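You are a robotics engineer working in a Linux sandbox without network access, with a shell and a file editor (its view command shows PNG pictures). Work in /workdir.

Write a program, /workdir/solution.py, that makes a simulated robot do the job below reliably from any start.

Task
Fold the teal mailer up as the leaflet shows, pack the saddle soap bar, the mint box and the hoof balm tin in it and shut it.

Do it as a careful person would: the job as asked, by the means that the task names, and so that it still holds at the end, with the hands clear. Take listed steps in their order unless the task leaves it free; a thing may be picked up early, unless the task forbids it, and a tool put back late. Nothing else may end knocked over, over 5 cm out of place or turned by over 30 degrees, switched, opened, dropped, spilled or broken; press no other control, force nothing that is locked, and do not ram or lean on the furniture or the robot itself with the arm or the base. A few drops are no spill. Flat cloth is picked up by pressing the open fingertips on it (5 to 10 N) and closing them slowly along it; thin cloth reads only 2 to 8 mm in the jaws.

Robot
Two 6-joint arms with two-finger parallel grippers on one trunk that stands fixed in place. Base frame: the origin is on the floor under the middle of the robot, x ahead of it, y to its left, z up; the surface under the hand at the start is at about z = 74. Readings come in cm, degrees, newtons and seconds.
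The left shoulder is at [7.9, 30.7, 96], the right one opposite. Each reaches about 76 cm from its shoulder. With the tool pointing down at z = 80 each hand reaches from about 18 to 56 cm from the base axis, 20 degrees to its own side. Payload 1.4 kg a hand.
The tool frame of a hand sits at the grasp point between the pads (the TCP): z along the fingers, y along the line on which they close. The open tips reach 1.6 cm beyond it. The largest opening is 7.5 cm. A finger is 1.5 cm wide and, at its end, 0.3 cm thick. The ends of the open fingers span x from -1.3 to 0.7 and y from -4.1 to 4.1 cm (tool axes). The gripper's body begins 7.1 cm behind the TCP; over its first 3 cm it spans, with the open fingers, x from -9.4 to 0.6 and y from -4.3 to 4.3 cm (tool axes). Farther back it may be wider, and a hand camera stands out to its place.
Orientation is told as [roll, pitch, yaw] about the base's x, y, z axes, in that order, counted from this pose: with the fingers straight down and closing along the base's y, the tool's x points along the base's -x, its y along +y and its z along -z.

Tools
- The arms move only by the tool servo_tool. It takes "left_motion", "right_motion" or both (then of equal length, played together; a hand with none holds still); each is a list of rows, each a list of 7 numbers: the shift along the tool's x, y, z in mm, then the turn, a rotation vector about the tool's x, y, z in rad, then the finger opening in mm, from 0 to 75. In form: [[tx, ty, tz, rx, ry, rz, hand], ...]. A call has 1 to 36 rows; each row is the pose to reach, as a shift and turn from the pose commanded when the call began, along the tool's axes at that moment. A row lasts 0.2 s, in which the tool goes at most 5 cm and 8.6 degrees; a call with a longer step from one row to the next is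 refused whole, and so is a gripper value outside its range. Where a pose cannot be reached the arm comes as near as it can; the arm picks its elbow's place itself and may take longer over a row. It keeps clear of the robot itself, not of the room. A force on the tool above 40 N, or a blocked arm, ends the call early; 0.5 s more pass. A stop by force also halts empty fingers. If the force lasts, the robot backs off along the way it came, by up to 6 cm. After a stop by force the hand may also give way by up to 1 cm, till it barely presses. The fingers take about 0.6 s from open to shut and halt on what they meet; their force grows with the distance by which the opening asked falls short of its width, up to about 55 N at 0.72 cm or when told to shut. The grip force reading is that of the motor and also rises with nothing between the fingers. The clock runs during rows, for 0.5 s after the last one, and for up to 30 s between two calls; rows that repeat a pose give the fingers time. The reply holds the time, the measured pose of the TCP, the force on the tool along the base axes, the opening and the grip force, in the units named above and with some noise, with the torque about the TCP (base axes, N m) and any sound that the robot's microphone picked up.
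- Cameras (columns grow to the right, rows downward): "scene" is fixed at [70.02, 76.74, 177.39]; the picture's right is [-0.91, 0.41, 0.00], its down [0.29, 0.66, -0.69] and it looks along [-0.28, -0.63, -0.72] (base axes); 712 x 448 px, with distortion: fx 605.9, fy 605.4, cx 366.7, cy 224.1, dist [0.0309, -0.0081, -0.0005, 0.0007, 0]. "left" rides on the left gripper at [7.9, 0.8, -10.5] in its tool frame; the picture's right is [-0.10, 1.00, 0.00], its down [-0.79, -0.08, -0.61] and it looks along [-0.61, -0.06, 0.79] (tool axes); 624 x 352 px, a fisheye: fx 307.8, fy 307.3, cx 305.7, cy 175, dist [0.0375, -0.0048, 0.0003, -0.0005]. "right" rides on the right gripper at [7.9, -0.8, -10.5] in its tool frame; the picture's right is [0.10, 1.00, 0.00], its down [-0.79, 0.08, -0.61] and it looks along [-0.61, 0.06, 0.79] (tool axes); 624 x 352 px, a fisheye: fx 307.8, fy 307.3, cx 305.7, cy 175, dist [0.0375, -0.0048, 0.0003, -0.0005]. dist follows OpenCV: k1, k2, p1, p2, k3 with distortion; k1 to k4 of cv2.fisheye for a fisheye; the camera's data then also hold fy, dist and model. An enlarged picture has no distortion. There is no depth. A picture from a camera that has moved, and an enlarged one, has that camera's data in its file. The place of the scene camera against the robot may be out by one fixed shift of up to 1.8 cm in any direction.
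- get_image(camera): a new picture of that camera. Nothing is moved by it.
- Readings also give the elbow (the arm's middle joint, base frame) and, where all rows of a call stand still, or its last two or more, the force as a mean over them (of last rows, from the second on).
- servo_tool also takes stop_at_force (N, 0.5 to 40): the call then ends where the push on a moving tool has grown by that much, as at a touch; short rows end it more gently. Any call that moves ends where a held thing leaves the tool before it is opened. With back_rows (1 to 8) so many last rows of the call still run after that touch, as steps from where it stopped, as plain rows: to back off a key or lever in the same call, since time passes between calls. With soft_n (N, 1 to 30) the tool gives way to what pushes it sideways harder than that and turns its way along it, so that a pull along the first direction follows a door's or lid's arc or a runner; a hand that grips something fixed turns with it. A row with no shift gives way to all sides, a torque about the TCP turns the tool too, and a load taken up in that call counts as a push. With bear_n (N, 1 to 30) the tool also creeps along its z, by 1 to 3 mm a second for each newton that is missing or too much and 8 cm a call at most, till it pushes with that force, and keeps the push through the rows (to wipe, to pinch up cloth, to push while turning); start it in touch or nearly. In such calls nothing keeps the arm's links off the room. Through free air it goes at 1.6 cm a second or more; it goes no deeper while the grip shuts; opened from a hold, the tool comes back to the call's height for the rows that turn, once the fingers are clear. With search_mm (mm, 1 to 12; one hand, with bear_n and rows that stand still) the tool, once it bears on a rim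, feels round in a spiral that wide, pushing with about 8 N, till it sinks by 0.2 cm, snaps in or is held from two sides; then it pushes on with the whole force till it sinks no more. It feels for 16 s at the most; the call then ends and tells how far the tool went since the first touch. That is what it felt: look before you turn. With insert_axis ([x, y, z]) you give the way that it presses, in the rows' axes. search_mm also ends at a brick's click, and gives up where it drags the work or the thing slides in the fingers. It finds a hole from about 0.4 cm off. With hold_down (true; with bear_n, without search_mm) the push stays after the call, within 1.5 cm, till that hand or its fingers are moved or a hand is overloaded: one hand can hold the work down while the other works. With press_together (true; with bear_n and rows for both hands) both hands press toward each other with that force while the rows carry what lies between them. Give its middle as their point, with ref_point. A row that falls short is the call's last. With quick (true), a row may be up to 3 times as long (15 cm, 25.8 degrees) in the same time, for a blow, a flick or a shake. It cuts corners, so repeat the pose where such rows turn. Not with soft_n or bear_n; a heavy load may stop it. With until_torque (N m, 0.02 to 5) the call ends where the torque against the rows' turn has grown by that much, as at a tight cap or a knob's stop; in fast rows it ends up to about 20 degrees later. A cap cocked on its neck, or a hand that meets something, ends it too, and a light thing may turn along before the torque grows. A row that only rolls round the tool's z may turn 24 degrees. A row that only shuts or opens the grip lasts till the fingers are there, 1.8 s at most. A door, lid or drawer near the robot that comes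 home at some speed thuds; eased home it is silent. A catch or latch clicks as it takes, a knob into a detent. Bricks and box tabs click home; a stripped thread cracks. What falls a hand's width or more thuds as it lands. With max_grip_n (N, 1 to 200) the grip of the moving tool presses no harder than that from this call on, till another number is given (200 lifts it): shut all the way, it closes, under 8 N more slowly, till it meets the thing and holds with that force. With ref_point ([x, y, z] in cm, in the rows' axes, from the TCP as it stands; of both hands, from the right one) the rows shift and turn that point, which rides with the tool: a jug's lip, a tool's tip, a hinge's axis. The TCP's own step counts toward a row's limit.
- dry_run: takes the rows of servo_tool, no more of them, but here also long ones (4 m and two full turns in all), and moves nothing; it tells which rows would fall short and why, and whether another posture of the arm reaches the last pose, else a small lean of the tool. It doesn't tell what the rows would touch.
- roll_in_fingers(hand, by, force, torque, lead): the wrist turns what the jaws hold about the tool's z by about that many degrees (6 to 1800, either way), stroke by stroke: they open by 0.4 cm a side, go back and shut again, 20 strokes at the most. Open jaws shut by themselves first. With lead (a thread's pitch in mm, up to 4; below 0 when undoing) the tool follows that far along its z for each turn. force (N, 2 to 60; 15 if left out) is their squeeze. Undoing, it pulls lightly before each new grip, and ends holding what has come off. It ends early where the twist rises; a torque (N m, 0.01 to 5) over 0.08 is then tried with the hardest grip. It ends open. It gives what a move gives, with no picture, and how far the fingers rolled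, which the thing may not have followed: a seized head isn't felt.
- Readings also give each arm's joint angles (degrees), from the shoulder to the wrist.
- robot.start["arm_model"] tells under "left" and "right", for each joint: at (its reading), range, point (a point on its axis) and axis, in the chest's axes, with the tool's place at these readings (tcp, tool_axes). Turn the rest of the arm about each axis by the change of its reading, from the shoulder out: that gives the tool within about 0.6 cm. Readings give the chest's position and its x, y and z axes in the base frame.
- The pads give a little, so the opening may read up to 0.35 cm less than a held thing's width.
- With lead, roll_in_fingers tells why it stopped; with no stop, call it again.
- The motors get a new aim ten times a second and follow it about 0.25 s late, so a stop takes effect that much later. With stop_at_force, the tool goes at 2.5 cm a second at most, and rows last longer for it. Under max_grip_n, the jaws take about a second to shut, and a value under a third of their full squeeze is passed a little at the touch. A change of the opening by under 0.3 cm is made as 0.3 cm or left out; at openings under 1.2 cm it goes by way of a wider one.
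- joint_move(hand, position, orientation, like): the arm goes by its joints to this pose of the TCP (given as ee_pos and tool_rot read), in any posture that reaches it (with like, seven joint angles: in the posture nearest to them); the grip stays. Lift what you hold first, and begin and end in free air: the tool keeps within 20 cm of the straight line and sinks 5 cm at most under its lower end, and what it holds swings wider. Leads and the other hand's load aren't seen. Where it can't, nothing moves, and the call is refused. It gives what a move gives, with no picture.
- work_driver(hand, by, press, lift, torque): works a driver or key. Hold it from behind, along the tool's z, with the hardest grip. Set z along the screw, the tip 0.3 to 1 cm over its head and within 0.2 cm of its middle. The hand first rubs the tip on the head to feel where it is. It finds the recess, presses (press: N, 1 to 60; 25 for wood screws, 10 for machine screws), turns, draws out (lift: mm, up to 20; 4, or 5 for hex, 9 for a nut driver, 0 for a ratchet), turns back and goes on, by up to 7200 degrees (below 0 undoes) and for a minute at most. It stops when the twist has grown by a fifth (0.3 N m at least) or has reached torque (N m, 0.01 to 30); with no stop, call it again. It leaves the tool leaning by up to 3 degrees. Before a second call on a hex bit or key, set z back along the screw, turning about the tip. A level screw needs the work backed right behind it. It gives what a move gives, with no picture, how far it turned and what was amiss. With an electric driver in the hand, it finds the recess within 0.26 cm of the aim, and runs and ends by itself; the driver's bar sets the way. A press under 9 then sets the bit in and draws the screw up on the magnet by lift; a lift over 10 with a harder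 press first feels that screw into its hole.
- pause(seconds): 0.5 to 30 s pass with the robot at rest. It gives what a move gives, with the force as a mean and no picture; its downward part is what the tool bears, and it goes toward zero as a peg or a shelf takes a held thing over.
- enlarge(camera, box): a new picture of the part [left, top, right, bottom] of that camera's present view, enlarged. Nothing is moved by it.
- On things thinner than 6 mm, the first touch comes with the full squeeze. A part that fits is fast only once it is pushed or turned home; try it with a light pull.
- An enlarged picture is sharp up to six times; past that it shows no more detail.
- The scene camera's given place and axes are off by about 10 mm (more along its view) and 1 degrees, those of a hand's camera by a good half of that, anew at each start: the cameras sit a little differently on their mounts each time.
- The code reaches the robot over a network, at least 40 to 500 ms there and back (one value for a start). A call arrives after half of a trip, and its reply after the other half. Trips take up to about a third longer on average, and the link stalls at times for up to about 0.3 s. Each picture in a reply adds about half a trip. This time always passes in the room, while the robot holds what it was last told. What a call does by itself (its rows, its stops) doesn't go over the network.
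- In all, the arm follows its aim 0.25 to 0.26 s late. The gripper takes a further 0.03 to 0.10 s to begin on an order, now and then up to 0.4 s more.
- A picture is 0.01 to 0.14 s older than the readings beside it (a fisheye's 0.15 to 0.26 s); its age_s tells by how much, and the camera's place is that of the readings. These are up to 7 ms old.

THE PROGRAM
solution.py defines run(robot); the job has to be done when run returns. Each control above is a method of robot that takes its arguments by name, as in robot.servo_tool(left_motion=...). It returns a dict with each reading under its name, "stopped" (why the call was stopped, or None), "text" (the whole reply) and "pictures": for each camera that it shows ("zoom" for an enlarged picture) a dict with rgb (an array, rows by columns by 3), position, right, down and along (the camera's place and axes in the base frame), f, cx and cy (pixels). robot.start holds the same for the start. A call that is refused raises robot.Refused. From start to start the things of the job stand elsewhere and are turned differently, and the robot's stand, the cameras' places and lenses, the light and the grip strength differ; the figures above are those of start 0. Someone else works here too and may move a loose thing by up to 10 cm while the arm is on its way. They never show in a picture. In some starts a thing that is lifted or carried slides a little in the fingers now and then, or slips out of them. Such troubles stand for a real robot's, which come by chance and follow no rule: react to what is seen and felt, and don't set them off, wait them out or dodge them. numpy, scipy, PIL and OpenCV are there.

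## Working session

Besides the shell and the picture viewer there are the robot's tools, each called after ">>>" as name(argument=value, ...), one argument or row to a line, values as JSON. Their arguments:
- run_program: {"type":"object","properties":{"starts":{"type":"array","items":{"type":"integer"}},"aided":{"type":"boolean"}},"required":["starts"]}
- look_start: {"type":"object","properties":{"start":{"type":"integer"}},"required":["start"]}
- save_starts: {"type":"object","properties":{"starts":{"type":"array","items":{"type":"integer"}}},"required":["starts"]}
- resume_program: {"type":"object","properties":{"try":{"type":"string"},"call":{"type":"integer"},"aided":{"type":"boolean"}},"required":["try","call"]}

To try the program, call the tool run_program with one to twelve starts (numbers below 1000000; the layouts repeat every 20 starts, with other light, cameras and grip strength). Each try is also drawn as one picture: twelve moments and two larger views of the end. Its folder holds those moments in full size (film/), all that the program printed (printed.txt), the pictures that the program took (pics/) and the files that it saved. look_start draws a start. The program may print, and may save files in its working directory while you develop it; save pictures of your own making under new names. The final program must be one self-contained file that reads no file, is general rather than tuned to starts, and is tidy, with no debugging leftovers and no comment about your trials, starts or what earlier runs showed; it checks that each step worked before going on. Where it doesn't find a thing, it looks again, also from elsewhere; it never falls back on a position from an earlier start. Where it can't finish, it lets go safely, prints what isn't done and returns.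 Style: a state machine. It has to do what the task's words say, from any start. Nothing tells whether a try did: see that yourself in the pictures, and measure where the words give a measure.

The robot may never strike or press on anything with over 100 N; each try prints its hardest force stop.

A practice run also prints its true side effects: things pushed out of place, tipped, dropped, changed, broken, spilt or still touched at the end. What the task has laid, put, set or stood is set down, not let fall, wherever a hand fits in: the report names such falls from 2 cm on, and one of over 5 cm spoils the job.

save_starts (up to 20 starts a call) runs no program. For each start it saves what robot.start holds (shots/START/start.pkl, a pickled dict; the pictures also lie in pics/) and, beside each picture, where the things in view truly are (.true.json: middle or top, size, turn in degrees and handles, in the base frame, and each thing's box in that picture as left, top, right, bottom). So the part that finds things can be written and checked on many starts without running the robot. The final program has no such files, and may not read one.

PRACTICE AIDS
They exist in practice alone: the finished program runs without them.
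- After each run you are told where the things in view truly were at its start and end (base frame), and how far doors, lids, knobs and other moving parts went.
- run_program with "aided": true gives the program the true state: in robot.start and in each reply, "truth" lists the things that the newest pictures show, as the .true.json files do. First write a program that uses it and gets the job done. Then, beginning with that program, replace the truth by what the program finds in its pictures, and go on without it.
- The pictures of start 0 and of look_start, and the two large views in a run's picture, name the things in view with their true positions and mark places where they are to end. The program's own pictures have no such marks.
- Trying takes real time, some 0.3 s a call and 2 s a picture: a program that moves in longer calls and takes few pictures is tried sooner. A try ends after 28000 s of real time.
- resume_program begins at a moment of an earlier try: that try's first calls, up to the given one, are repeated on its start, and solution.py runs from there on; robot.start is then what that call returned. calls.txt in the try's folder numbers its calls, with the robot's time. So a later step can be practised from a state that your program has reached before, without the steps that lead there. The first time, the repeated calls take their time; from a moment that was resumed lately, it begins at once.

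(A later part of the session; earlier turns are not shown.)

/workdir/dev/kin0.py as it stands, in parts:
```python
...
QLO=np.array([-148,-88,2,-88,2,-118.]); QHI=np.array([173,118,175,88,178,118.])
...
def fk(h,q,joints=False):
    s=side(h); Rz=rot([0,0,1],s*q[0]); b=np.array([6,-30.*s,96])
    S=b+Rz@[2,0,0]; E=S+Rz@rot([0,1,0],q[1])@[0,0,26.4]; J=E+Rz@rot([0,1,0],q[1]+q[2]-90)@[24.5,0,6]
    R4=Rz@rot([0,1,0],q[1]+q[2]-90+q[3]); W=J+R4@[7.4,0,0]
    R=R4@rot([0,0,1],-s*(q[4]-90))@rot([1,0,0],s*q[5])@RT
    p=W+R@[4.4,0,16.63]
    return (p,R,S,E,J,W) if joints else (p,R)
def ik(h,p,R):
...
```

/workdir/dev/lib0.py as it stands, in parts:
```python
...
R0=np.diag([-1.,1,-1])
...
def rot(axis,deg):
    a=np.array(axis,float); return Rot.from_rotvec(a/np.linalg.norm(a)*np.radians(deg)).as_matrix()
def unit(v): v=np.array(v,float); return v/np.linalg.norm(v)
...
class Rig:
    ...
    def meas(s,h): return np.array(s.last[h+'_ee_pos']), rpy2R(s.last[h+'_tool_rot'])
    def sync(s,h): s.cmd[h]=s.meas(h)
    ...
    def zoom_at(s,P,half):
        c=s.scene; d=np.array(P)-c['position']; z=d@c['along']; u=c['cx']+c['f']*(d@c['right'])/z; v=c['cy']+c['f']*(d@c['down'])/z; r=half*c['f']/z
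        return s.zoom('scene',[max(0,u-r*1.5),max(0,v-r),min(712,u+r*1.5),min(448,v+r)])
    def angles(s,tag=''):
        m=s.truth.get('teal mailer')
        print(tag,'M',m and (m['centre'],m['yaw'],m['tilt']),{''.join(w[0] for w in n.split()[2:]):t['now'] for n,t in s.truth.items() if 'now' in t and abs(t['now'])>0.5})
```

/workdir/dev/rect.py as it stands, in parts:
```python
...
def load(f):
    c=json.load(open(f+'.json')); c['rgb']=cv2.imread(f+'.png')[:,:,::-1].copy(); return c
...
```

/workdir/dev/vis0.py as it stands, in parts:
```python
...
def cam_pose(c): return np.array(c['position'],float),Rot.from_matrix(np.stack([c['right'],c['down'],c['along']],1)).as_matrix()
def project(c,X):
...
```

```bash
cd /workdir
cat > dev/rig2.py <<'E'
BAND=np.array([.38,1.15,.87,.85,.9,.9]); BIAS=np.array([0,.1,.14,.1,0,0]); KJ=np.array([80,80,80,10,10,10.])
def jac(h,q,off):
    p,R=fk(h,q); J=np.zeros((3,6))
    for i in range(6):
        p1,R1=fk(h,q+np.eye(6)[i]*1e-3); J[:,i]=(p1+R1@off-p-R@off)/100/np.radians(1e-3)
    return J
class Rig2(Rig):
    """waypoints (p,R,gap,F,off): wanted read pose, force on the world at tool point off."""
    def __init__(s,robot):
        super().__init__(robot); s.want=dict(s.cmd); s.lead={h:np.zeros(6) for h in H}; s.scene=robot.start['pictures']['scene']
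        s.F={h:np.zeros(3) for h in H}; s.off={h:np.array([0,0,1.6]) for h in H}; s.qc={h:ik(h,*s.want[h])[0] for h in H}
    def path(s,h,wps,v,w,df):
        p,R=s.want[h]; g=s.g[h]; F=s.F[h]; out=[]
        for wp in wps:
            wp=list(wp)+[None]*4
            p1=np.array(wp[0],float) if wp[0] is not None else p; R1=wp[1] if wp[1] is not None else R; g1=wp[2] if wp[2] is not None else g
            F1=np.array(wp[3],float) if wp[3] is not None else np.zeros(3)
            rv=Rot.from_matrix(R.T@R1).as_rotvec()
            n=int(max(1,np.ceil(np.linalg.norm(p1-p)/v-1e-6),np.ceil(np.degrees(np.linalg.norm(rv))/w-1e-6),np.ceil(np.linalg.norm(F1-F)/df-1e-6)))
            for k in range(1,n+1): out.append((p+(p1-p)*k/n,R@Rot.from_rotvec(rv*k/n).as_matrix(),g+(g1-g)*k/n,F+(F1-F)*k/n))
            p,R,g,F=p1,R1,g1,F1
        return out
    def go(s,left=None,right=None,v=3,w=6,df=2,hold=0,**kw):
        P={h:s.path(h,x,v,w,df) for h,x in (('left',left),('right',right)) if x is not None}
        rows={}; n=max(len(x) for x in P.values())+hold
        for h,path in P.items():
            path+= [path[-1]]*(n-len(path))
            q=ik(h,*s.want[h])[0]; rows[h]=[]
            for p,R,gap,F in path:
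                q1,slack=ik(h,p,R)
                if slack<0.3 or (q1<QLO).any() or (q1>QHI).any(): print('LIMIT',h,p,q1,slack)
                s.lead[h]=np.clip(s.lead[h]+(q1-q)*6,-BAND,BAND)
                q=q1; ff=np.degrees(jac(h,q,s.off[h]).T@F/KJ) if F.any() else 0
                qc=q+s.lead[h]-BIAS+ff
                if (qc<QLO-1).any() or (qc>QHI+1).any(): print('CLIMIT',h,qc)
                rows[h].append((*fk(h,qc),gap))
            s.want[h]=path[-1][:2]; s.F[h]=path[-1][3]
        for i in range(0,n,36):
            a={}
            for h in rows:
                p0,Rz=s.cmd[h]
                a[h+'_motion']=[[*(Rz.T@(p-p0)*10).tolist(),*Rot.from_matrix(Rz.T@R).as_rotvec().tolist(),float(np.clip(g,0,75))] for p,R,g in rows[h][i:i+36]]
            s.last=s.r.servo_tool(**a,**kw); s.n+=1
            for h in rows:
                p,R,g=rows[h][i:i+36][-1]; s.cmd[h]=(p,R); s.g[h]=g
            snd=[l for l in s.last['text'].split('\n') if 'sound' in l.lower() or 'click' in l or 'heard' in l]
            if snd: print('SOUND',snd)
            if s.last['stopped']:
                print('STOP',s.last['stopped'])
                for h in rows: s.sync(h); s.want[h]=s.cmd[h]; s.lead[h]*=0; s.F[h]=np.zeros(3)
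                break
        return s.last
    def wait(s,t=0.5): s.last=s.r.pause(seconds=t)
E
cat > dev/x1.py <<'E'
import sys
def start_log():
    sys.stdout=open('log.txt','w',buffering=1)
def tool(yaw=0,lean=(0,0)):
    """mailer frame; yaw 0: camera on the front side; lean: degrees that the tips point toward (X, Y)."""
    R=rot([0,0,1],yaw+90)@R0; a=np.hypot(*lean)
    return R if a<1e-6 else rot([lean[1],-lean[0],0],a)@R
class Mf:
    def __init__(s,g,C,yaw,err): s.g=g; s.C=np.array(C,float); s.R=rot([0,0,1],yaw); s.err=err
    def __call__(s,h,tip,R,gap=None,F=None):
        Rb=s.R@R; return (s.C+s.R@np.array(tip,float)-Rb@s.g.off[h]-s.err[h],Rb,gap,None if F is None else s.R@np.array(F,float))
    def tip(s,h):
        p,R=s.g.meas(h); return s.R.T@(p+R@s.g.off[h]+s.err[h]-s.C)
    def rep(s,h,tag=''):
        g=s.g; print(f"{tag} t={g.last['time']} {h[0]} tip={s.tip(h)} F={s.R.T@np.array(g.last[h+'_contact_force'])} dR={s.R.T@Rot.from_matrix(g.meas(h)[1]@g.want[h][1].T).as_rotvec(degrees=True)} g={g.last[h+'_finger_gap']}")
    def look(s,tag,at=(0,5,2),half=14):
        g=s.g; g.zoom_at(s.C+s.R@at,half); g.angles(tag); m=g.truth.get('teal mailer')
        if m: s.C[:2]=m['centre'][:2]; s.R=rot([0,0,1],m['yaw'])
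    def ang(s,n): return s.g.truth.get('teal mailer '+n,{}).get('now',0)
E
cat > dev/e7.py <<'E'
def run(robot):
    start_log(); g=Rig2(robot)
    M=Mf(g,[38.3,-1,74],-90,{'left':np.array([-.3,.4,-.2]),'right':np.array([-.7,-.3,0])})
    RL=tool(0,(25,0)); HP=[-1,4,.3]
    g.go(left=[M('left',[-1,4,6],RL,0)],right=[M('right',[16,7.5,8],tool(),75)],v=2.5,w=4.5,hold=3)
    g.go(left=[M('left',HP,RL),M('left',HP,RL,0,[0,0,-16])],v=1,hold=2); M.rep('left','press')
    look=lambda t:M.look(t,(10,8,2),9)
    look('start')
    Y=7.3; hx=8.99; ex=13.58
    for lean,N in ((30,5),(30,9),(10,9),(45,9),(10,14)):
        R=tool(0,(-lean,0)); g.off['right']=np.array([0,np.sign(R[0,1])*3.75,1.6])
        P=lambda x,z,F=None:M('right',[x,Y,z],R,75,F)
        g.go(right=[P(ex+1.2,4),P(ex+1.2,1)],v=2,w=5,hold=1)
        g.go(right=[P(ex+1.2,.2),P(ex+1.2,.2,[0,0,-3])],v=.4,hold=2); zc=M.tip('right')[2]; M.rep('right',f'lean {lean} N {N} down')
        g.go(right=[P(ex+1.2,zc,[0,0,-2]),P(ex,zc,[-3,0,-2]),P(ex,zc,[-N,0,-2])],left=[M('left',HP,RL,0,[0,0,-16])]*4+[M('left',HP,RL,0,[N*.4,0,-16])],v=.3,df=1.5,hold=2); M.rep('right','  push'); M.rep('left','  ')
        for a in (10,25,45):
            c,s_=np.cos(np.radians(a)),np.sin(np.radians(a))
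            g.go(right=[P(hx+4.59*c,zc+4.59*s_,[-N*c+0,0,-N*s_+1])],v=.25,hold=2); M.rep('right',f'  {a}')
            if M.tip('right')[0]<hx+4.59*c-1.2: break
        look('  up'); ok=M.ang('right back ear')>5
        t=M.tip('right')
        g.go(right=[P(t[0],t[2]+.2),P(t[0]+1,t[2]+2),P(ex+2,4)],left=[M('left',HP,RL,0,[0,0,-16])],v=1,hold=2); look('  rest')
        if ok: break
    for x,z in ((11.3,2.0),(10.3,2.3),(9.3,2.5),(8.3,2.5),(7.3,2.3),(6.5,1.8)) if ok else ():
        g.go(right=[P(14.5,1),P(13,.8),P(x,z)],v=.5,hold=4); M.rep('right',f'{x} {z}'); look('push')
        g.go(right=[P(14,1)],v=.8,hold=4); look('   rest')
    g.wait(30); look('   30 s')
E
cat dev/lib0.py dev/kin0.py dev/rig2.py dev/x1.py dev/e7.py > solution.py
```

```text
(no output)
```

>>> run_program(
  starts=[7],
  aided=true,
)

```text
start 7: the program ran to its end; ended at 134 s after 52 calls; force stops 0; side effects: prize box is still touched; picture: runs/013_start7/film.png
truly, at the start (base frame, cm): teal mailer middle [38.3, -1.0, 74.1], turned -90.0 degrees; saddle soap bar middle [64.7, 21.2, 74.9], turned -48.0 degrees; teal mailer inside top [38.7, -1.0, 74.3], turned -90.0 degrees; mint box middle [52.5, 30.1, 74.8], turned 78.0 degrees; hoof balm tin middle [36.5, -51.7, 74.9], turned 162.0 degrees; teal mailer right front ear middle [30.0, -12.2, 74.1], turned to -0.0 degrees (shut 90.0, open 0.0); teal mailer right outer wall middle [38.2, -13.5, 74.1], turned to -0.0 degrees (shut 90.0, open 0.0); teal mailer right wall top middle [38.2, -17.0, 74.1], turned to -0.0 degrees (shut 90.0, open 0.0); teal mailer left front ear middle [30.2, 10.3, 74.1], turned to -0.0 degrees (shut 90.0, open 0.0); teal mailer front wall middle [30.0, -1.0, 74.1], turned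 to 0.0 degrees (shut 90.0, open 0.0); teal mailer right inner wall middle [38.2, -20.4, 74.1], turned to -0.0 degrees (shut 90.0, open 0.0); teal mailer left outer wall middle [38.3, 11.5, 74.1], turned to -0.0 degrees (shut 90.0, open 0.0); teal mailer left wall top middle [38.3, 15.0, 74.1], turned to -0.0 degrees (shut 90.0, open 0.0); teal mailer left inner wall middle [38.4, 18.4, 74.1], turned to -0.0 degrees (shut 90.0, open 0.0); teal mailer right back ear middle [46.4, -12.3, 74.1], turned to 0.0 degrees (shut 90.0, open 0.0); teal mailer left back ear middle [46.5, 10.2, 74.1], turned to 0.0 degrees (shut 90.0, open 0.0)
truly, at the end (base frame, cm): teal mailer middle [38.3, -1.0, 74.1], turned -90.0 degrees; saddle soap bar middle [64.7, 21.2, 74.9], turned -48.0 degrees; teal mailer inside top [38.7, -1.0, 74.3], turned -90.0 degrees; mint box middle [52.5, 30.1, 74.8], turned 78.0 degrees; hoof balm tin middle [36.5, -51.7, 74.9], turned 162.0 degrees; teal mailer right back ear middle [46.4, -12.2, 74.3], turned to 3.8 degrees (shut 90.0, open 0.0); teal mailer back wall middle [46.6, -1.0, 74.1], turned to 0.0 degrees (shut 90.0, open 0.0); teal mailer right outer wall middle [38.2, -13.5, 74.2], turned to 0.0 degrees (shut 90.0, open 0.0); teal mailer right lid wing middle [54.7, -11.5, 74.2], turned to 0.0 degrees (shut 90.0, open 0.0); teal mailer right wall top middle [38.2, -17.0, 74.2], turned to -0.0 degrees (shut 90.0, open 0.0); teal mailer left back ear middle [46.4, 10.3, 74.2], turned to 0.0 degrees (shut 90.0, open 0.0); teal mailer left outer wall middle [38.3, 11.5, 74.2], turned to 0.0 degrees (shut 90.0, open 0.0); teal mailer right inner wall middle [38.2, -20.4, 74.2], turned to 0.0 degrees (shut 90.0, open 0.0); teal mailer lid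 middle [54.7, -1.0, 74.1], turned to -0.0 degrees (shut 90.0, open 0.0); teal mailer front wall middle [30.0, -1.0, 74.2], turned to -0.0 degrees (shut 90.0, open 0.0); teal mailer left wall top middle [38.3, 15.0, 74.2], turned to -0.0 degrees (shut 90.0, open 0.0)
truly, parts that move: teal mailer right front ear turns from 90 (shut) to 0 (open) degrees: -0 at the start, -0 to -0 on the way, -0 at the end; teal mailer right outer wall turns from 90 (shut) to 0 (open) degrees: -0 at the start, -0 to -0 on the way, 0 at the end; teal mailer right wall top turns from 90 (shut) to 0 (open) degrees: -0 at the start, -0 to -0 on the way, -0 at the end; teal mailer left front ear turns from 90 (shut) to 0 (open) degrees: -0 at the start, -0 to -0 on the way, -0 at the end; teal mailer front wall turns from 90 (shut) to 0 (open) degrees: 0 at the start, 0 to 0 on the way, -0 at the end; teal mailer right inner wall turns from 90 (shut) to 0 (open) degrees: -0 at the start, -0 to -0 on the way, 0 at the end; teal mailer left outer wall turns from 90 (shut) to 0 (open) degrees: -0 at the start, -0 to -0 on the way, 0 at the end; teal mailer left wall top turns from 90 (shut) to 0 (open) degrees: -0 at the start, -0 to -0 on the way, -0 at the end
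```

```bash
cd /workdir; cat $(ls -d runs/* | tail -1)/log.txt
```

```text
press t=7.1 l tip=[-1.28  3.74  0.01] F=[-1.5 -2.2 19.1] dR=[-0.6  0.3  0.4] g=0.0
start M ([38.3, -1.0, 74.1], -90.0, 0) {}
lean 30 N 5 down t=12.1 r tip=[14.85  7.54  0.25] F=[-0.5  1.1  5.2] dR=[0.6 0.4 0.1] g=7.47
  push t=14.6 r tip=[13.61  7.54  0.35] F=[ 7.1 -3.4  4.2] dR=[ 0.2  0.1 -0.5] g=7.5
   t=14.6 l tip=[-1.05  3.63  0.03] F=[-1.3 -1.1 18.5] dR=[-0.8 -0.   0.2] g=0.0
  10 t=16.6 r tip=[11.02  6.65  1.47] F=[-0.7  0.1 -1.3] dR=[-1.34  3.39  1.16] g=7.5
  up M ([38.3, -1.0, 74.1], -90.0, 0) {}
  rest M ([38.3, -1.0, 74.1], -90.0, 0) {}
lean 30 N 9 down t=24.2 r tip=[14.61  7.28  0.26] F=[2.  1.5 6.5] dR=[-0.1  0.1 -0.4] g=7.47
  push t=27.2 r tip=[13.49  7.49  0.36] F=[ 8.5 -4.5  2.5] dR=[ 0.2 -0.  -0.5] g=7.5
   t=27.2 l tip=[-0.99  3.59  0.05] F=[-4.4 -4.4 17.7] dR=[-1.  -0.3  0.3] g=0.0
  10 t=29.3 r tip=[9.23 6.49 1.89] F=[-0.9  1.5 -1.5] dR=[-1.23  6.58  2.23] g=7.5
  up M ([38.3, -1.0, 74.1], -90.0, 0) {}
  rest M ([38.3, -1.0, 74.1], -90.0, 0) {}
lean 10 N 9 down t=38.1 r tip=[14.8   7.33  0.04] F=[ 0.2 -1.7  4.6] dR=[ 0.4 -0.3 -0.2] g=7.5
  push t=41.1 r tip=[13.42  7.13  0.12] F=[11.7 -5.9  2.6] dR=[-0.2 -0.3 -0.5] g=7.5
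   t=41.1 l tip=[-0.98  3.6   0.1 ] F=[-3.3 -0.9 18.1] dR=[-1.2  -0.5   0.31] g=0.0
  10 t=43.1 r tip=[13.38  7.19  0.43] F=[ 9.3  0.4 -0.5] dR=[-0.2 -0.3 -0.5] g=7.5
  25 t=45.3 r tip=[13.38  7.2   0.73] F=[ 8.6  0.1 -1.9] dR=[-0.3 -0.4 -0.5] g=7.5
  45 t=47.9 r tip=[13.17  7.2   1.81] F=[ 8.4 -0.1  0.4] dR=[-0.71 -1.69 -0.89] g=7.5
  up M ([38.3, -1.0, 74.1], -90.0, 0) {'rbe': 19.9}
  rest M ([38.3, -1.0, 74.1], -90.0, 0) {'rbe': 5.6}
11.3 2.0 t=56.6 r tip=[11.36  7.27  2.15] F=[ 2.8 -5.5  1.3] dR=[ 0.1 -0.3 -0.3] g=7.5
push M ([38.3, -1.0, 74.1], -90.0, 0) {'rbe': 5.6}
   rest M ([38.3, -1.0, 74.1], -90.0, 0) {'rbe': 3.9}
10.3 2.3 t=63.8 r tip=[10.39  7.25  2.56] F=[ 1.9 -5.3 -0.1] dR=[ 0.2 -0.1 -0.4] g=7.5
push M ([38.3, -1.0, 74.1], -90.0, 0) {'rbe': 3.9}
   rest M ([38.3, -1.0, 74.1], -90.0, 0) {'rbe': 1.5}
9.3 2.5 t=71.4 r tip=[9.32 7.38 2.81] F=[ 3.8 -6.2  0.6] dR=[ 0.3 -0.2 -0.5] g=7.5
push M ([38.3, -1.0, 74.1], -90.0, 0) {'rbe': 4.2}
   rest M ([38.3, -1.0, 74.1], -90.0, 0) {'rbe': 1.7}
8.3 2.5 t=79.8 r tip=[8.36 7.3  2.77] F=[ 3.4 -6.1  1.3] dR=[ 0.3 -0.3 -0.5] g=7.5
push M ([38.3, -1.0, 74.1], -90.0, 0) {'rbe': 4.8}
   rest M ([38.3, -1.0, 74.1], -90.0, 0) {'rbe': 1.4}
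7.3 2.3 t=88.7 r tip=[7.9  7.21 2.52] F=[ 4.8 -6.9  0.1] dR=[-0.21 -0.7  -0.9 ] g=7.5
push M ([38.3, -1.0, 74.1], -90.0, 0) {'rbe': 3.7}
   rest M ([38.3, -1.0, 74.1], -90.0, 0) {'rbe': 3.6}
6.5 1.8 t=98.2 r tip=[7.79 7.22 2.18] F=[ 6.5 -6.4  0.9] dR=[-0.82 -1.69 -1.29] g=7.47
push M ([38.3, -1.0, 74.1], -90.0, 0) {'rbe': 3.7}
   rest M ([38.3, -1.0, 74.1], -90.0, 0) {'rbe': 2.1}
   30 s M ([38.3, -1.0, 74.1], -90.0, 0) {'rbe': 3.8}
```

```bash
cd /workdir
cat > dev/e8.py <<'E'
def run(robot):
    start_log(); g=Rig2(robot)
    M=Mf(g,[38.3,-1,74],-90,{'left':np.array([-.3,.4,-.2]),'right':np.array([-.7,-.3,0])})
    RL=tool(0,(30,0)); HP=[-4,4,.3]
    g.go(left=[M('left',[-4,4,6],RL,0)],right=[M('right',[16,7.5,8],tool(),0)],v=2.5,w=4.5,hold=3)
    g.go(left=[M('left',HP,RL),M('left',HP,RL,0,[0,0,-16])],v=1,hold=2); M.rep('left','press')
    look=lambda t:M.look(t,(10,8,2),9)
    Y=7.3; hx=8.99; ex=13.58
    for lean,N,gap in ((0,9,0),(5,9,75)):
        R=tool(0,(-lean,0)); g.off['right']=np.array([0,np.sign(R[0,1])*(gap/20 if gap else -.3),1.6])
        P=lambda x,z,F=None:M('right',[x,Y,z],R,gap,F)
        g.go(right=[P(ex+1.2,4),P(ex+1.2,1)],v=2,w=5,hold=1)
        g.go(right=[P(ex+1.2,.1),P(ex+1.2,.1,[0,0,-3])],v=.4,hold=2); zc=M.tip('right')[2]; M.rep('right',f'lean {lean} N {N} down')
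        g.go(right=[P(ex+1.2,zc,[0,0,-2]),P(ex,zc,[-3,0,-2]),P(ex,zc,[-N,0,-2])],left=[M('left',HP,RL,0,[0,0,-16])]*4+[M('left',HP,RL,0,[N*.4,0,-16])],v=.3,df=1.5,hold=2); M.rep('right','  push')
        for a in (10,25,40,55):
            c,s_=np.cos(np.radians(a)),np.sin(np.radians(a)); n=N*(1-a/150)
            g.go(right=[P(hx+4.59*c,zc+4.59*s_,[-n*c-2*s_,0,-n*s_+2*c])],v=.25,hold=2); M.rep('right',f'  {a}')
            if M.tip('right')[0]<hx+4.59*c-1.2: break
        look('  up'); ok=M.ang('right back ear')>5
        t=M.tip('right')
        g.go(right=[P(t[0],t[2]),P(t[0]+2,t[2]+1),P(ex+2,4)],left=[M('left',HP,RL,0,[0,0,-16])],v=1,hold=2); look('  rest')
        if ok: break
    R=tool(0,(-30,0)); g.off['right']=np.array([0,0,1.6]); P=lambda x,z,F=None:M('right',[x,Y,z],R,0,F)
    g.go(right=[P(16,2)])
    for x,z in ((10.3,2.3),(9.3,2.5),(8.3,2.5),(7.3,2.3),(6.5,1.8),(5.8,1.2)) if ok else ():
        g.go(right=[P(14.5,1),P(13,.8),P(10,2.5),P(x,z)],v=.6,hold=4); M.rep('right',f'{x} {z}'); look('push')
        g.go(right=[P(10,3),P(14,1)],v=.8,hold=4); look('   rest')
    g.wait(10); look('   10 s')
    g.wait(30); look('   40 s')
    g.wait(30); g.wait(30); look('   100 s')
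E
cat dev/lib0.py dev/kin0.py dev/rig2.py dev/x1.py dev/e8.py > solution.py
```

```text
(no output)
```

>>> run_program(
  starts=[7],
  aided=true,
)

```text
start 7: the program ran to its end; ended at 186 s after 44 calls; force stops 0; side effects: prize box is still touched; picture: runs/014_start7/film.png
truly, at the start (base frame, cm): teal mailer middle [38.3, -1.0, 74.1], turned -90.0 degrees; saddle soap bar middle [64.7, 21.2, 74.9], turned -48.0 degrees; teal mailer inside top [38.7, -1.0, 74.3], turned -90.0 degrees; mint box middle [52.5, 30.1, 74.8], turned 78.0 degrees; hoof balm tin middle [36.5, -51.7, 74.9], turned 162.0 degrees; teal mailer right front ear middle [30.0, -12.2, 74.1], turned to -0.0 degrees (shut 90.0, open 0.0); teal mailer right outer wall middle [38.2, -13.5, 74.1], turned to -0.0 degrees (shut 90.0, open 0.0); teal mailer right wall top middle [38.2, -17.0, 74.1], turned to -0.0 degrees (shut 90.0, open 0.0); teal mailer left front ear middle [30.2, 10.3, 74.1], turned to -0.0 degrees (shut 90.0, open 0.0); teal mailer front wall middle [30.0, -1.0, 74.1], turned to 0.0 degrees (shut 90.0, open 0.0); teal mailer right inner wall middle [38.2, -20.4, 74.1], turned to -0.0 degrees (shut 90.0, open 0.0); teal mailer left outer wall middle [38.3, 11.5, 74.1], turned to -0.0 degrees (shut 90.0, open 0.0); teal mailer left wall top middle [38.3, 15.0, 74.1], turned to -0.0 degrees (shut 90.0, open 0.0); teal mailer left inner wall middle [38.4, 18.4, 74.1], turned to -0.0 degrees (shut 90.0, open 0.0); teal mailer right back ear middle [46.4, -12.3, 74.1], turned to 0.0 degrees (shut 90.0, open 0.0); teal mailer left back ear middle [46.5, 10.2, 74.1], turned to 0.0 degrees (shut 90.0, open 0.0)
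truly, at the end (base frame, cm): teal mailer middle [38.3, -1.0, 74.1], turned -90.0 degrees; saddle soap bar middle [64.7, 21.2, 74.9], turned -48.0 degrees; teal mailer inside top [38.7, -1.0, 74.3], turned -90.0 degrees; mint box middle [52.5, 30.1, 74.8], turned 78.0 degrees; hoof balm tin middle [36.5, -51.7, 74.9], turned 162.0 degrees; teal mailer right back ear middle [46.4, -10.0, 76.4], turned to 89.9 degrees (shut 90.0, open 0.0); teal mailer back wall middle [46.6, -1.0, 74.1], turned to 0.0 degrees (shut 90.0, open 0.0); teal mailer left back ear middle [46.4, 10.3, 74.2], turned to 0.0 degrees (shut 90.0, open 0.0); teal mailer right wall top middle [38.3, -17.0, 74.2], turned to -0.0 degrees (shut 90.0, open 0.0); teal mailer right outer wall middle [38.3, -13.5, 74.2], turned to 0.0 degrees (shut 90.0, open 0.0); teal mailer left outer wall middle [38.3, 11.5, 74.2], turned to 0.0 degrees (shut 90.0, open 0.0); teal mailer right inner wall middle [38.3, -20.4, 74.2], turned to -0.0 degrees (shut 90.0, open 0.0); teal mailer right lid wing middle [54.7, -11.5, 74.2], turned to 0.0 degrees (shut 90.0, open 0.0); teal mailer left wall top middle [38.3, 15.0, 74.2], turned to -0.0 degrees (shut 90.0, open 0.0); teal mailer lid middle [54.7, -1.0, 74.1], turned to -0.0 degrees (shut 90.0, open 0.0); teal mailer front wall middle [30.0, -1.0, 74.2], turned to -0.0 degrees (shut 90.0, open 0.0)
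truly, parts that move: teal mailer right front ear turns from 90 (shut) to 0 (open) degrees: -0 at the start, -0 to -0 on the way, -0 at the end; teal mailer right outer wall turns from 90 (shut) to 0 (open) degrees: -0 at the start, -0 to -0 on the way, 0 at the end; teal mailer right wall top turns from 90 (shut) to 0 (open) degrees: -0 at the start, -0 to -0 on the way, -0 at the end; teal mailer left front ear turns from 90 (shut) to 0 (open) degrees: -0 at the start, -0 to -0 on the way, -0 at the end; teal mailer front wall turns from 90 (shut) to 0 (open) degrees: 0 at the start, 0 to 0 on the way, -0 at the end; teal mailer right inner wall turns from 90 (shut) to 0 (open) degrees: -0 at the start, -0 to -0 on the way, -0 at the end; teal mailer left outer wall turns from 90 (shut) to 0 (open) degrees: -0 at the start, -0 to -0 on the way, 0 at the end; teal mailer left wall top turns from 90 (shut) to 0 (open) degrees: -0 at the start, -0 to -0 on the way, -0 at the end
```

```bash
cd /workdir; cat $(ls -d runs/* | tail -1)/log.txt
```

```text
press t=7.1 l tip=[-4.33  3.75 -0.01] F=[-0.8 -0.8 18.9] dR=[ 0.   0.3 -0.6] g=0.0
lean 0 N 9 down t=11.4 r tip=[14.64  7.37 -0.07] F=[ 2.4 -1.1  6.2] dR=[ 0.3  0.4 -0.3] g=0.0
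  push t=14.4 r tip=[13.36  7.24  0.04] F=[12.8 -5.1  1.8] dR=[-0.3  0.8 -0.5] g=0.0
  10 t=16.4 r tip=[13.29  7.3   0.58] F=[ 9.5  0.4 -2.1] dR=[-0.5  0.7 -0.6] g=0.0
  25 t=18.8 r tip=[13.18  7.33  1.3 ] F=[ 9.2  0.2 -1.3] dR=[-0.3  0.7 -0.8] g=0.0
  40 t=20.9 r tip=[12.85  7.31  2.32] F=[7.9 0.5 1.3] dR=[-0.7  0.3 -0.8] g=0.0
  55 t=23.1 r tip=[12.11  7.31  3.44] F=[ 6.6 -1.2  2.3] dR=[-0.6 -0.4 -0.7] g=0.0
  up M ([38.3, -1.0, 74.1], -90.0, 0) {'rbe': 44.8}
  rest M ([38.3, -1.0, 74.1], -90.0, 0) {'rbe': 19.9}
10.3 2.3 t=33.0 r tip=[13.19  7.24  1.61] F=[5.4 0.8 0.4] dR=[-0.97 -4.79 -1.76] g=0.0
push M ([38.3, -1.0, 74.1], -90.0, 0) {'rbe': 26.9}
   rest M ([38.3, -1.0, 74.1], -90.0, 0) {'rbe': 21.0}
9.3 2.5 t=40.8 r tip=[10.14  7.77  2.51] F=[ 1.4 -3.  -0.1] dR=[ 0.79 -2.7  -0.62] g=0.0
push M ([38.3, -1.0, 74.1], -90.0, 0) {'rbe': 72.6}
   rest M ([38.3, -1.0, 74.2], -90.0, 0) {'rbe': 36.0}
8.3 2.5 t=48.9 r tip=[9.27 7.28 1.98] F=[ 4.  -6.2  0.6] dR=[-0.21 -2.1  -0.7 ] g=0.0
push M ([38.3, -1.0, 74.1], -90.0, 0) {'rbe': 89.5}
   rest M ([38.3, -1.0, 74.2], -90.0, 0) {'rbe': 46.1}
7.3 2.3 t=57.6 r tip=[8.12 7.49 2.1 ] F=[ 3.5 -4.8  1.2] dR=[ 0.19 -1.8  -0.9 ] g=0.0
push M ([38.3, -1.0, 74.1], -90.0, 0) {'rbe': 121.7}
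   rest M ([38.3, -1.0, 74.1], -90.0, 0) {'rbe': 64.7}
6.5 1.8 t=66.7 r tip=[7.21 7.47 1.77] F=[ 3.2 -5.9  2.9] dR=[ 0.09 -1.5  -0.6 ] g=0.0
push M ([38.3, -1.0, 74.1], -90.0, 0) {'rbe': 144.5}
   rest M ([38.3, -1.0, 74.1], -90.0, 0) {'rbe': 77.9}
5.8 1.2 t=76.4 r tip=[6.19 7.49 1.38] F=[ 2.6 -4.7  1.8] dR=[ 0.39 -0.9  -0.7 ] g=0.0
push M ([38.3, -1.0, 74.1], -90.0, 0) {'rbe': 163.1}
   rest M ([38.3, -1.0, 74.1], -90.0, 0) {'rbe': 89.9}
   10 s M ([38.3, -1.0, 74.1], -90.0, 0) {'rbe': 89.9}
   40 s M ([38.3, -1.0, 74.1], -90.0, 0) {'rbe': 89.9}
   100 s M ([38.3, -1.0, 74.1], -90.0, 0) {'rbe': 89.9}
```

```bash
cd /workdir
python3 - <<'E'
import json,glob,numpy as np
for s in range(20):
    T={}
    for f in glob.glob(f'shots/{s}/pics/*.true.json'):
        d=json.load(open(f))
        for t in (d if isinstance(d,list) else d.get('things',d)): T[t['name']]=t
    m=T['teal mailer']; C=np.array(m['centre'][:2]); a=np.radians(m['yaw']); R=np.array([[np.cos(a),-np.sin(a)],[np.sin(a),np.cos(a)]])
    o=f"{s:2d} M {C} {m['yaw']:5.0f} |"
    for n in ('mailer leaflet','saddle soap bar','mint box','hoof balm tin'):
        t=T.get(n)
        if t: p=R.T@(np.array(t['centre'][:2])-C); o+=f" {n.split()[0][:4]} ({p[0]:4.0f},{p[1]:3.0f}) {(t['yaw']-m['yaw']+180)%360-180:4.0f}"
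        else: o+=' --'
    print(o, [k for k in T if 'teal' not in k and k not in ('mailer leaflet','saddle soap bar','mint box','hoof balm tin')])
print(T['mailer leaflet'])
E
```

```text
 0 M [23.3 -9.7]  -127 | mail (   2, 45)  -10 sadd ( -38, 20)  -20 mint ( -29,  2) -111 hoof (  26, 23) -177 []
 1 M [22.1 -4.3]  -105 | -- sadd ( -30,  9)   99 mint ( -29, -9)  -36 hoof (  23, 22)  143 []
 2 M [34.2  9.2]   -88 | -- sadd ( -42,  8) -125 mint ( -25, 16) -147 hoof (  28,  8)   44 []
 3 M [25.2  0. ]  -106 | -- sadd ( -38, 20)   31 mint ( -25, 17)  -78 hoof (  40, 13)  -31 []
 4 M [28.5  1.9]  -127 | -- sadd ( -32,  7)   59 mint ( -16,-17)   83 hoof (  22, 34)  121 []
 5 M [28.3 13.3]  -108 | -- sadd ( -27,-12) -132 mint ( -35,  7)  -75 hoof (  22, 18)   35 []
 6 M [37.4 12.2]   -78 | -- sadd ( -20, 18)  -26 mint ( -37, 15)    7 hoof (  22, 17)   64 []
 7 M [38.3 -1. ]   -90 | -- sadd ( -22, 26)   42 mint ( -31, 14)  168 hoof (  51, -2) -108 []
 8 M [35.4 -6.7]  -123 | -- sadd ( -34,  1)   72 mint ( -15,-16)  -94 hoof (  17, 25)   54 []
 9 M [38.8 -2.6]  -107 | -- sadd ( -31, 13)    8 mint ( -27,-13) -139 hoof (  36,  5)   41 []
10 M [37.2  0.3]  -128 | -- sadd ( -31, -9) -176 mint ( -35,  1)  -55 hoof (   3, 32) -164 []
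11 M [31.3  6.3]   -56 | -- sadd ( -19, 16) -173 mint (  -7, 33) -139 hoof (  34,-11)  -26 []
12 M [ 38.3 -12.6]   -62 | -- sadd ( -19, 31)  -37 mint ( -35,  9)  -84 hoof (  28,-15)  132 []
13 M [46.1 -6.3]   -85 | -- sadd ( -32, 18)  130 mint ( -36,  1)  -36 hoof (  33,  5)  138 []
14 M [25.6 11.7]   -61 | -- sadd ( -17, 26)  105 mint ( -12, 42)  -28 hoof (  30,-21)   23 []
15 M [41.1 -5.1]  -107 | -- sadd ( -35,  0)   30 mint ( -32,-20)   82 hoof (  18, 25)  -76 []
16 M [29.5 11.4]  -124 | -- sadd ( -23, 10) -135 mint ( -28, -4)   -3 hoof (  29, 34)  128 []
17 M [41.3  3.2]   -95 | -- sadd ( -23, 23)  -10 mint ( -31, -2) -120 hoof (  33,  3)  -60 []
18 M [33.8 -4.7]  -107 | -- sadd ( -46, -5)  105 mint ( -36,  4)  -86 hoof (  20, 15)  -80 []
19 M [31.1 -5. ]   -55 | -- sadd ( -12, 25)  127 mint ( -15, 45)  165 hoof (  34, -7)   81 []Traceback (most recent call last):
  File "<stdin>", line 14, in <module>
KeyError: 'mailer leaflet'
```

```bash
cd /workdir; cat dev/rect.py; cat > /tmp/top.py <<'E'
exec(open('dev/lib0.py').read()); exec(open('dev/vis0.py').read())
import json
ims=[]
for s in range(20):
    st=pickle.load(open(f'shots/{s}/start.pkl','rb')); c=st['pictures']['scene']; p,R=cam_pose(c)
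    xs=np.arange(100,-10,-.35); ys=np.arange(65,-65,-.35); X,Y=np.meshgrid(xs,ys,indexing='ij'); P=np.stack([X,Y,X*0+74],-1)
    uv=project(c,(P-p)@R).astype(np.float32); im=cv2.remap(c['rgb'][...,::-1],uv[...,0],uv[...,1],cv2.INTER_LINEAR)
    for y in (30,-30): cv2.circle(im,(int((65-y)/.35),int(94/.35)),4,(0,0,255),-1)
    cv2.putText(im,str(s),(5,20),0,.7,(0,255,255),2); ims.append(im)
cv2.imwrite('view/a.png',np.vstack([np.hstack(ims[i:i+5]) for i in range(0,20,5)]))
E
python3 /tmp/top.py
```

```text
import json, cv2, numpy as np
def load(f):
    c=json.load(open(f+'.json')); c['rgb']=cv2.imread(f+'.png')[:,:,::-1].copy(); return c
def proj(c,P):
    d=P-np.array(c['position']); x=d@np.array(c['right']); y=d@np.array(c['down']); z=d@np.array(c['along'])
    return np.stack([c['cx']+c['f']*x/z, c['cy']+c.get('fy',c['f'])*y/z],-1)
S=30
X,Y=np.meshgrid(np.arange(-25,25,1/S),np.arange(30,-14,-1/S))
a=np.radians(-85); C=np.array([46.1,-6.3])
P=np.stack([C[0]+X*np.cos(a)-Y*np.sin(a),C[1]+X*np.sin(a)+Y*np.cos(a),0*X+74.25],-1)
out=None
for k in [5,1,2,3,4]:
    c=load(f'runs/003_start13/pics/00{k}_zoom'); uv=proj(c,P).astype(np.float32)
    im=cv2.remap(c['rgb'],uv[...,0],uv[...,1],cv2.INTER_CUBIC)
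    ok=(uv[...,0]>3)&(uv[...,0]<708)&(uv[...,1]>3)&(uv[...,1]<444)
    if out is None: out=im
    else: out[ok]=im[ok]
cv2.imwrite('view/rect0.png',out[:,:,::-1])
```

View /workdir/view/a.png

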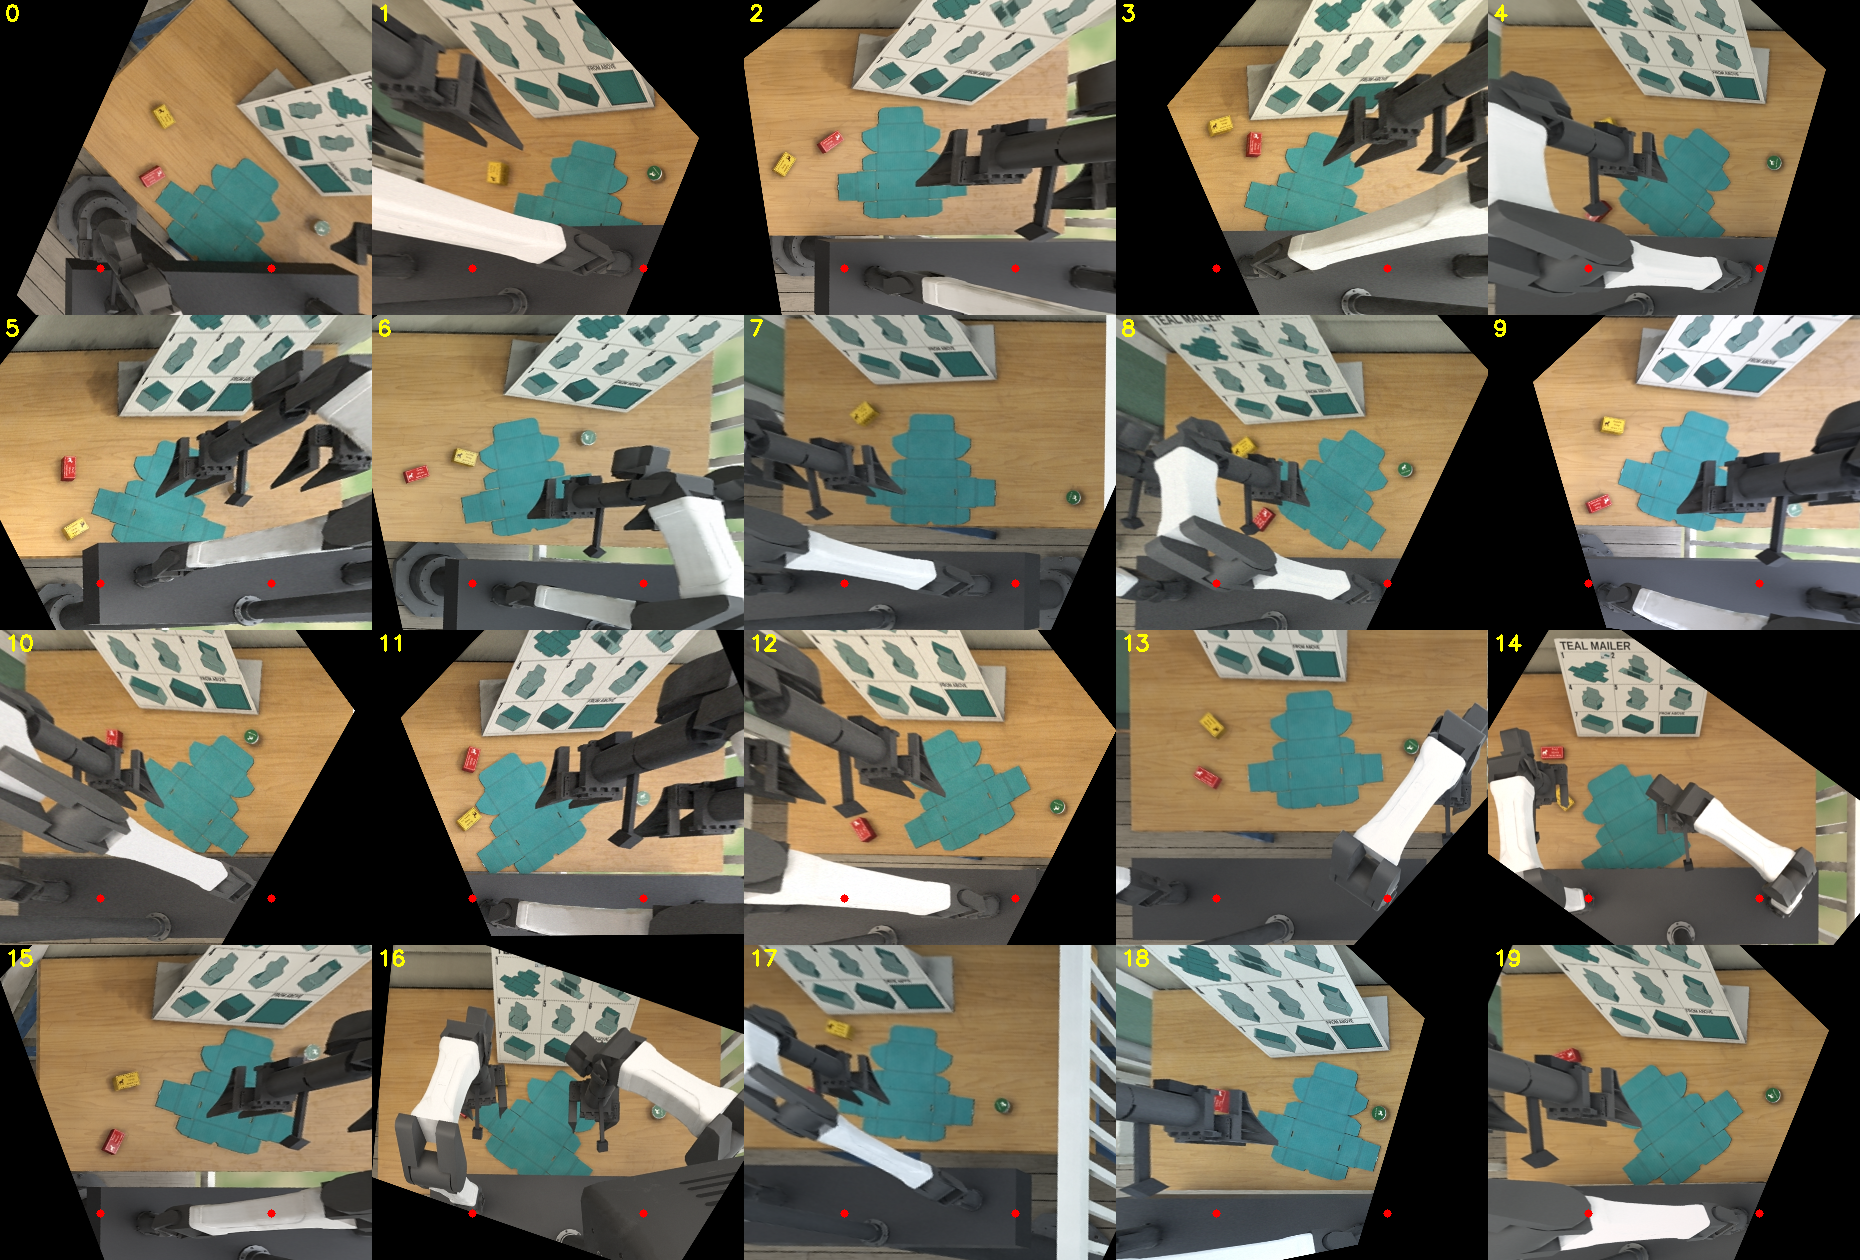

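```bash
cd /workdir
cat > dev/e9.py <<'E'
def run(robot):
    start_log(); g=Rig2(robot)
    M=Mf(g,[38.3,-1,74],-90,{'left':np.array([-.3,.4,-.2]),'right':np.array([-.7,-.3,0])})
    look=lambda t,at=(0,0,2),half=16:M.look(t,at,half)
    def drag(d,yaw=0):
        R=tool(0,(0,15)); S={'left':-1,'right':1}
        g.go(**{h:[M(h,[12*S[h],0,5],R,0)] for h in H},v=2.5,w=4.5,hold=2)
        g.go(**{h:[M(h,[12*S[h],0,.3],R),M(h,[12*S[h],0,.3],R,0,[0,0,-5])] for h in H},v=1,hold=1)
        Z=rot([0,0,1],yaw); W={}
        for h in H:
            a=np.array([12*S[h],0,.3]); b=Z@a+[*d,0]; f=unit(b-a)*2.5+[0,0,-5]
            W[h]=[M(h,a,R,0,f),M(h,b,Z@R,0,f),M(h,b,Z@R,0,[0,0,-3])]
        g.go(**W,v=.6,hold=2); [M.rep(h,'dragged') for h in H]
        g.go(**{h:[M(h,M.tip(h),Z@R),M(h,M.tip(h)+[0,0,6],Z@R)] for h in H},v=1.5); look('drag')
    drag((0,3))
    RL=tool(-45,(25,-10)); HP=[0,2.5,.3]
    hold=lambda F=(0,0),n=16:M('left',HP,RL,0,[*F,-n])
    g.go(left=[M('left',[0,2.5,6],RL,0)],right=[M('right',[14,-8,5],tool(90),0)],v=2.5,w=4.5,hold=2)
    g.go(left=[M('left',HP,RL),hold()],v=1,hold=2); M.rep('left','press')
    R=tool(90); g.off['right']=np.array([0,np.sign(R[1,1])*.3,1.6])
    P=lambda y,z,F=None,X=2.5:M('right',[X,y,z],R,0,F)
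    g.go(right=[P(-6.5,4,X=19),P(-6.5,.05,X=19),P(-4.7,.05,X=19)],v=1,hold=2)
    for f in (1,2,3,4,6):
        g.go(right=[P(-4.7,.05,[0,f,-1],X=19)],hold=4); M.rep('right',f'yaw {f}')
        if M.tip('right')[1]>-4: break
    g.go(right=[P(-6,.1,X=19),P(-7,4,X=19)],v=1); look('yawed')
    ex=-11.39; hy=-5.15; L=6.24; N=9
    g.go(right=[P(ex-1.2,4),P(ex-1.2,1)],v=2,w=5,hold=1)
    g.go(right=[P(ex-1.2,.1),P(ex-1.2,.1,[0,0,-3])],v=.4,hold=2); zc=M.tip('right')[2]; M.rep('right','down')
    g.go(right=[P(ex-1.2,zc,[0,0,-2]),P(ex,zc,[0,3,-2]),P(ex,zc,[0,N,-2])],left=[hold()]*4+[hold((0,-3))],v=.3,df=1.5,hold=2); M.rep('right','  push')
    for a in (10,25,40,55):
        c,s_=np.cos(np.radians(a)),np.sin(np.radians(a)); n=N*(1-a/150)
        g.go(right=[P(hy-L*c,zc+L*s_,[0,n*c+2*s_,-n*s_+2*c])],v=.3,hold=2); M.rep('right',f'  {a}')
        if M.tip('right')[1]>hy-L*c+1.2: break
    look('  up',(0,-5,2),10); t=M.tip('right')
    g.go(right=[P(t[1],t[2]),P(t[1]-3,t[2]+1),P(ex-3,4)],left=[hold()],v=1,hold=2); look('  rest',(0,-5,2),10)
    R=tool(45,(0,35)); g.off['right']=np.array([0,0,1.6]); X=4
    arc=lambda a,r=4.8,F=None:M('right',[X,hy-r*np.cos(np.radians(a))-.5*np.sin(np.radians(a)),.13+r*np.sin(np.radians(a))-.5*np.cos(np.radians(a))],R,0,F)
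    g.go(right=[P(ex-3,1,X=X),P(ex,.7,X=X)],v=1,w=5)
    for top in (90,130,160):
        g.go(right=[arc(a) for a in range(15,top+1,5)],v=1,hold=5); M.rep('right',f'push {top}'); M.rep('left'); look('push',(0,-5,2),10)
        g.go(right=[arc(a) for a in range(top,14,-10)],v=1,hold=2); look('  rest',(0,-5,2),10)
    for e in (25,50):
        R=tool(0,(0,0)); X=12.5
        g.go(right=[P(ex-3,12,X=X),P(-3,12,X=X),P(-3,3,X=X),M('right',[8.99+3.5*np.cos(np.radians(e)),-5.15-3.5*np.sin(np.radians(e)),3],R,0,[0,-1,0])],v=1.5,hold=5); look('ear back',(8,-5,2),10)
        g.go(right=[P(-3,3,X=X),P(-3,10,X=X)],v=1.5,hold=2); look('  rest',(8,-5,2),10)
    g.go(left=[M('left',HP,RL),M('left',[-8,0,12],RL)],right=[P(0,12,X=14)],v=1.5)
    drag((7,-2),-35)
E
cat dev/lib0.py dev/kin0.py dev/rig2.py dev/x1.py dev/e9.py > solution.py
```

```text
(no output)
```

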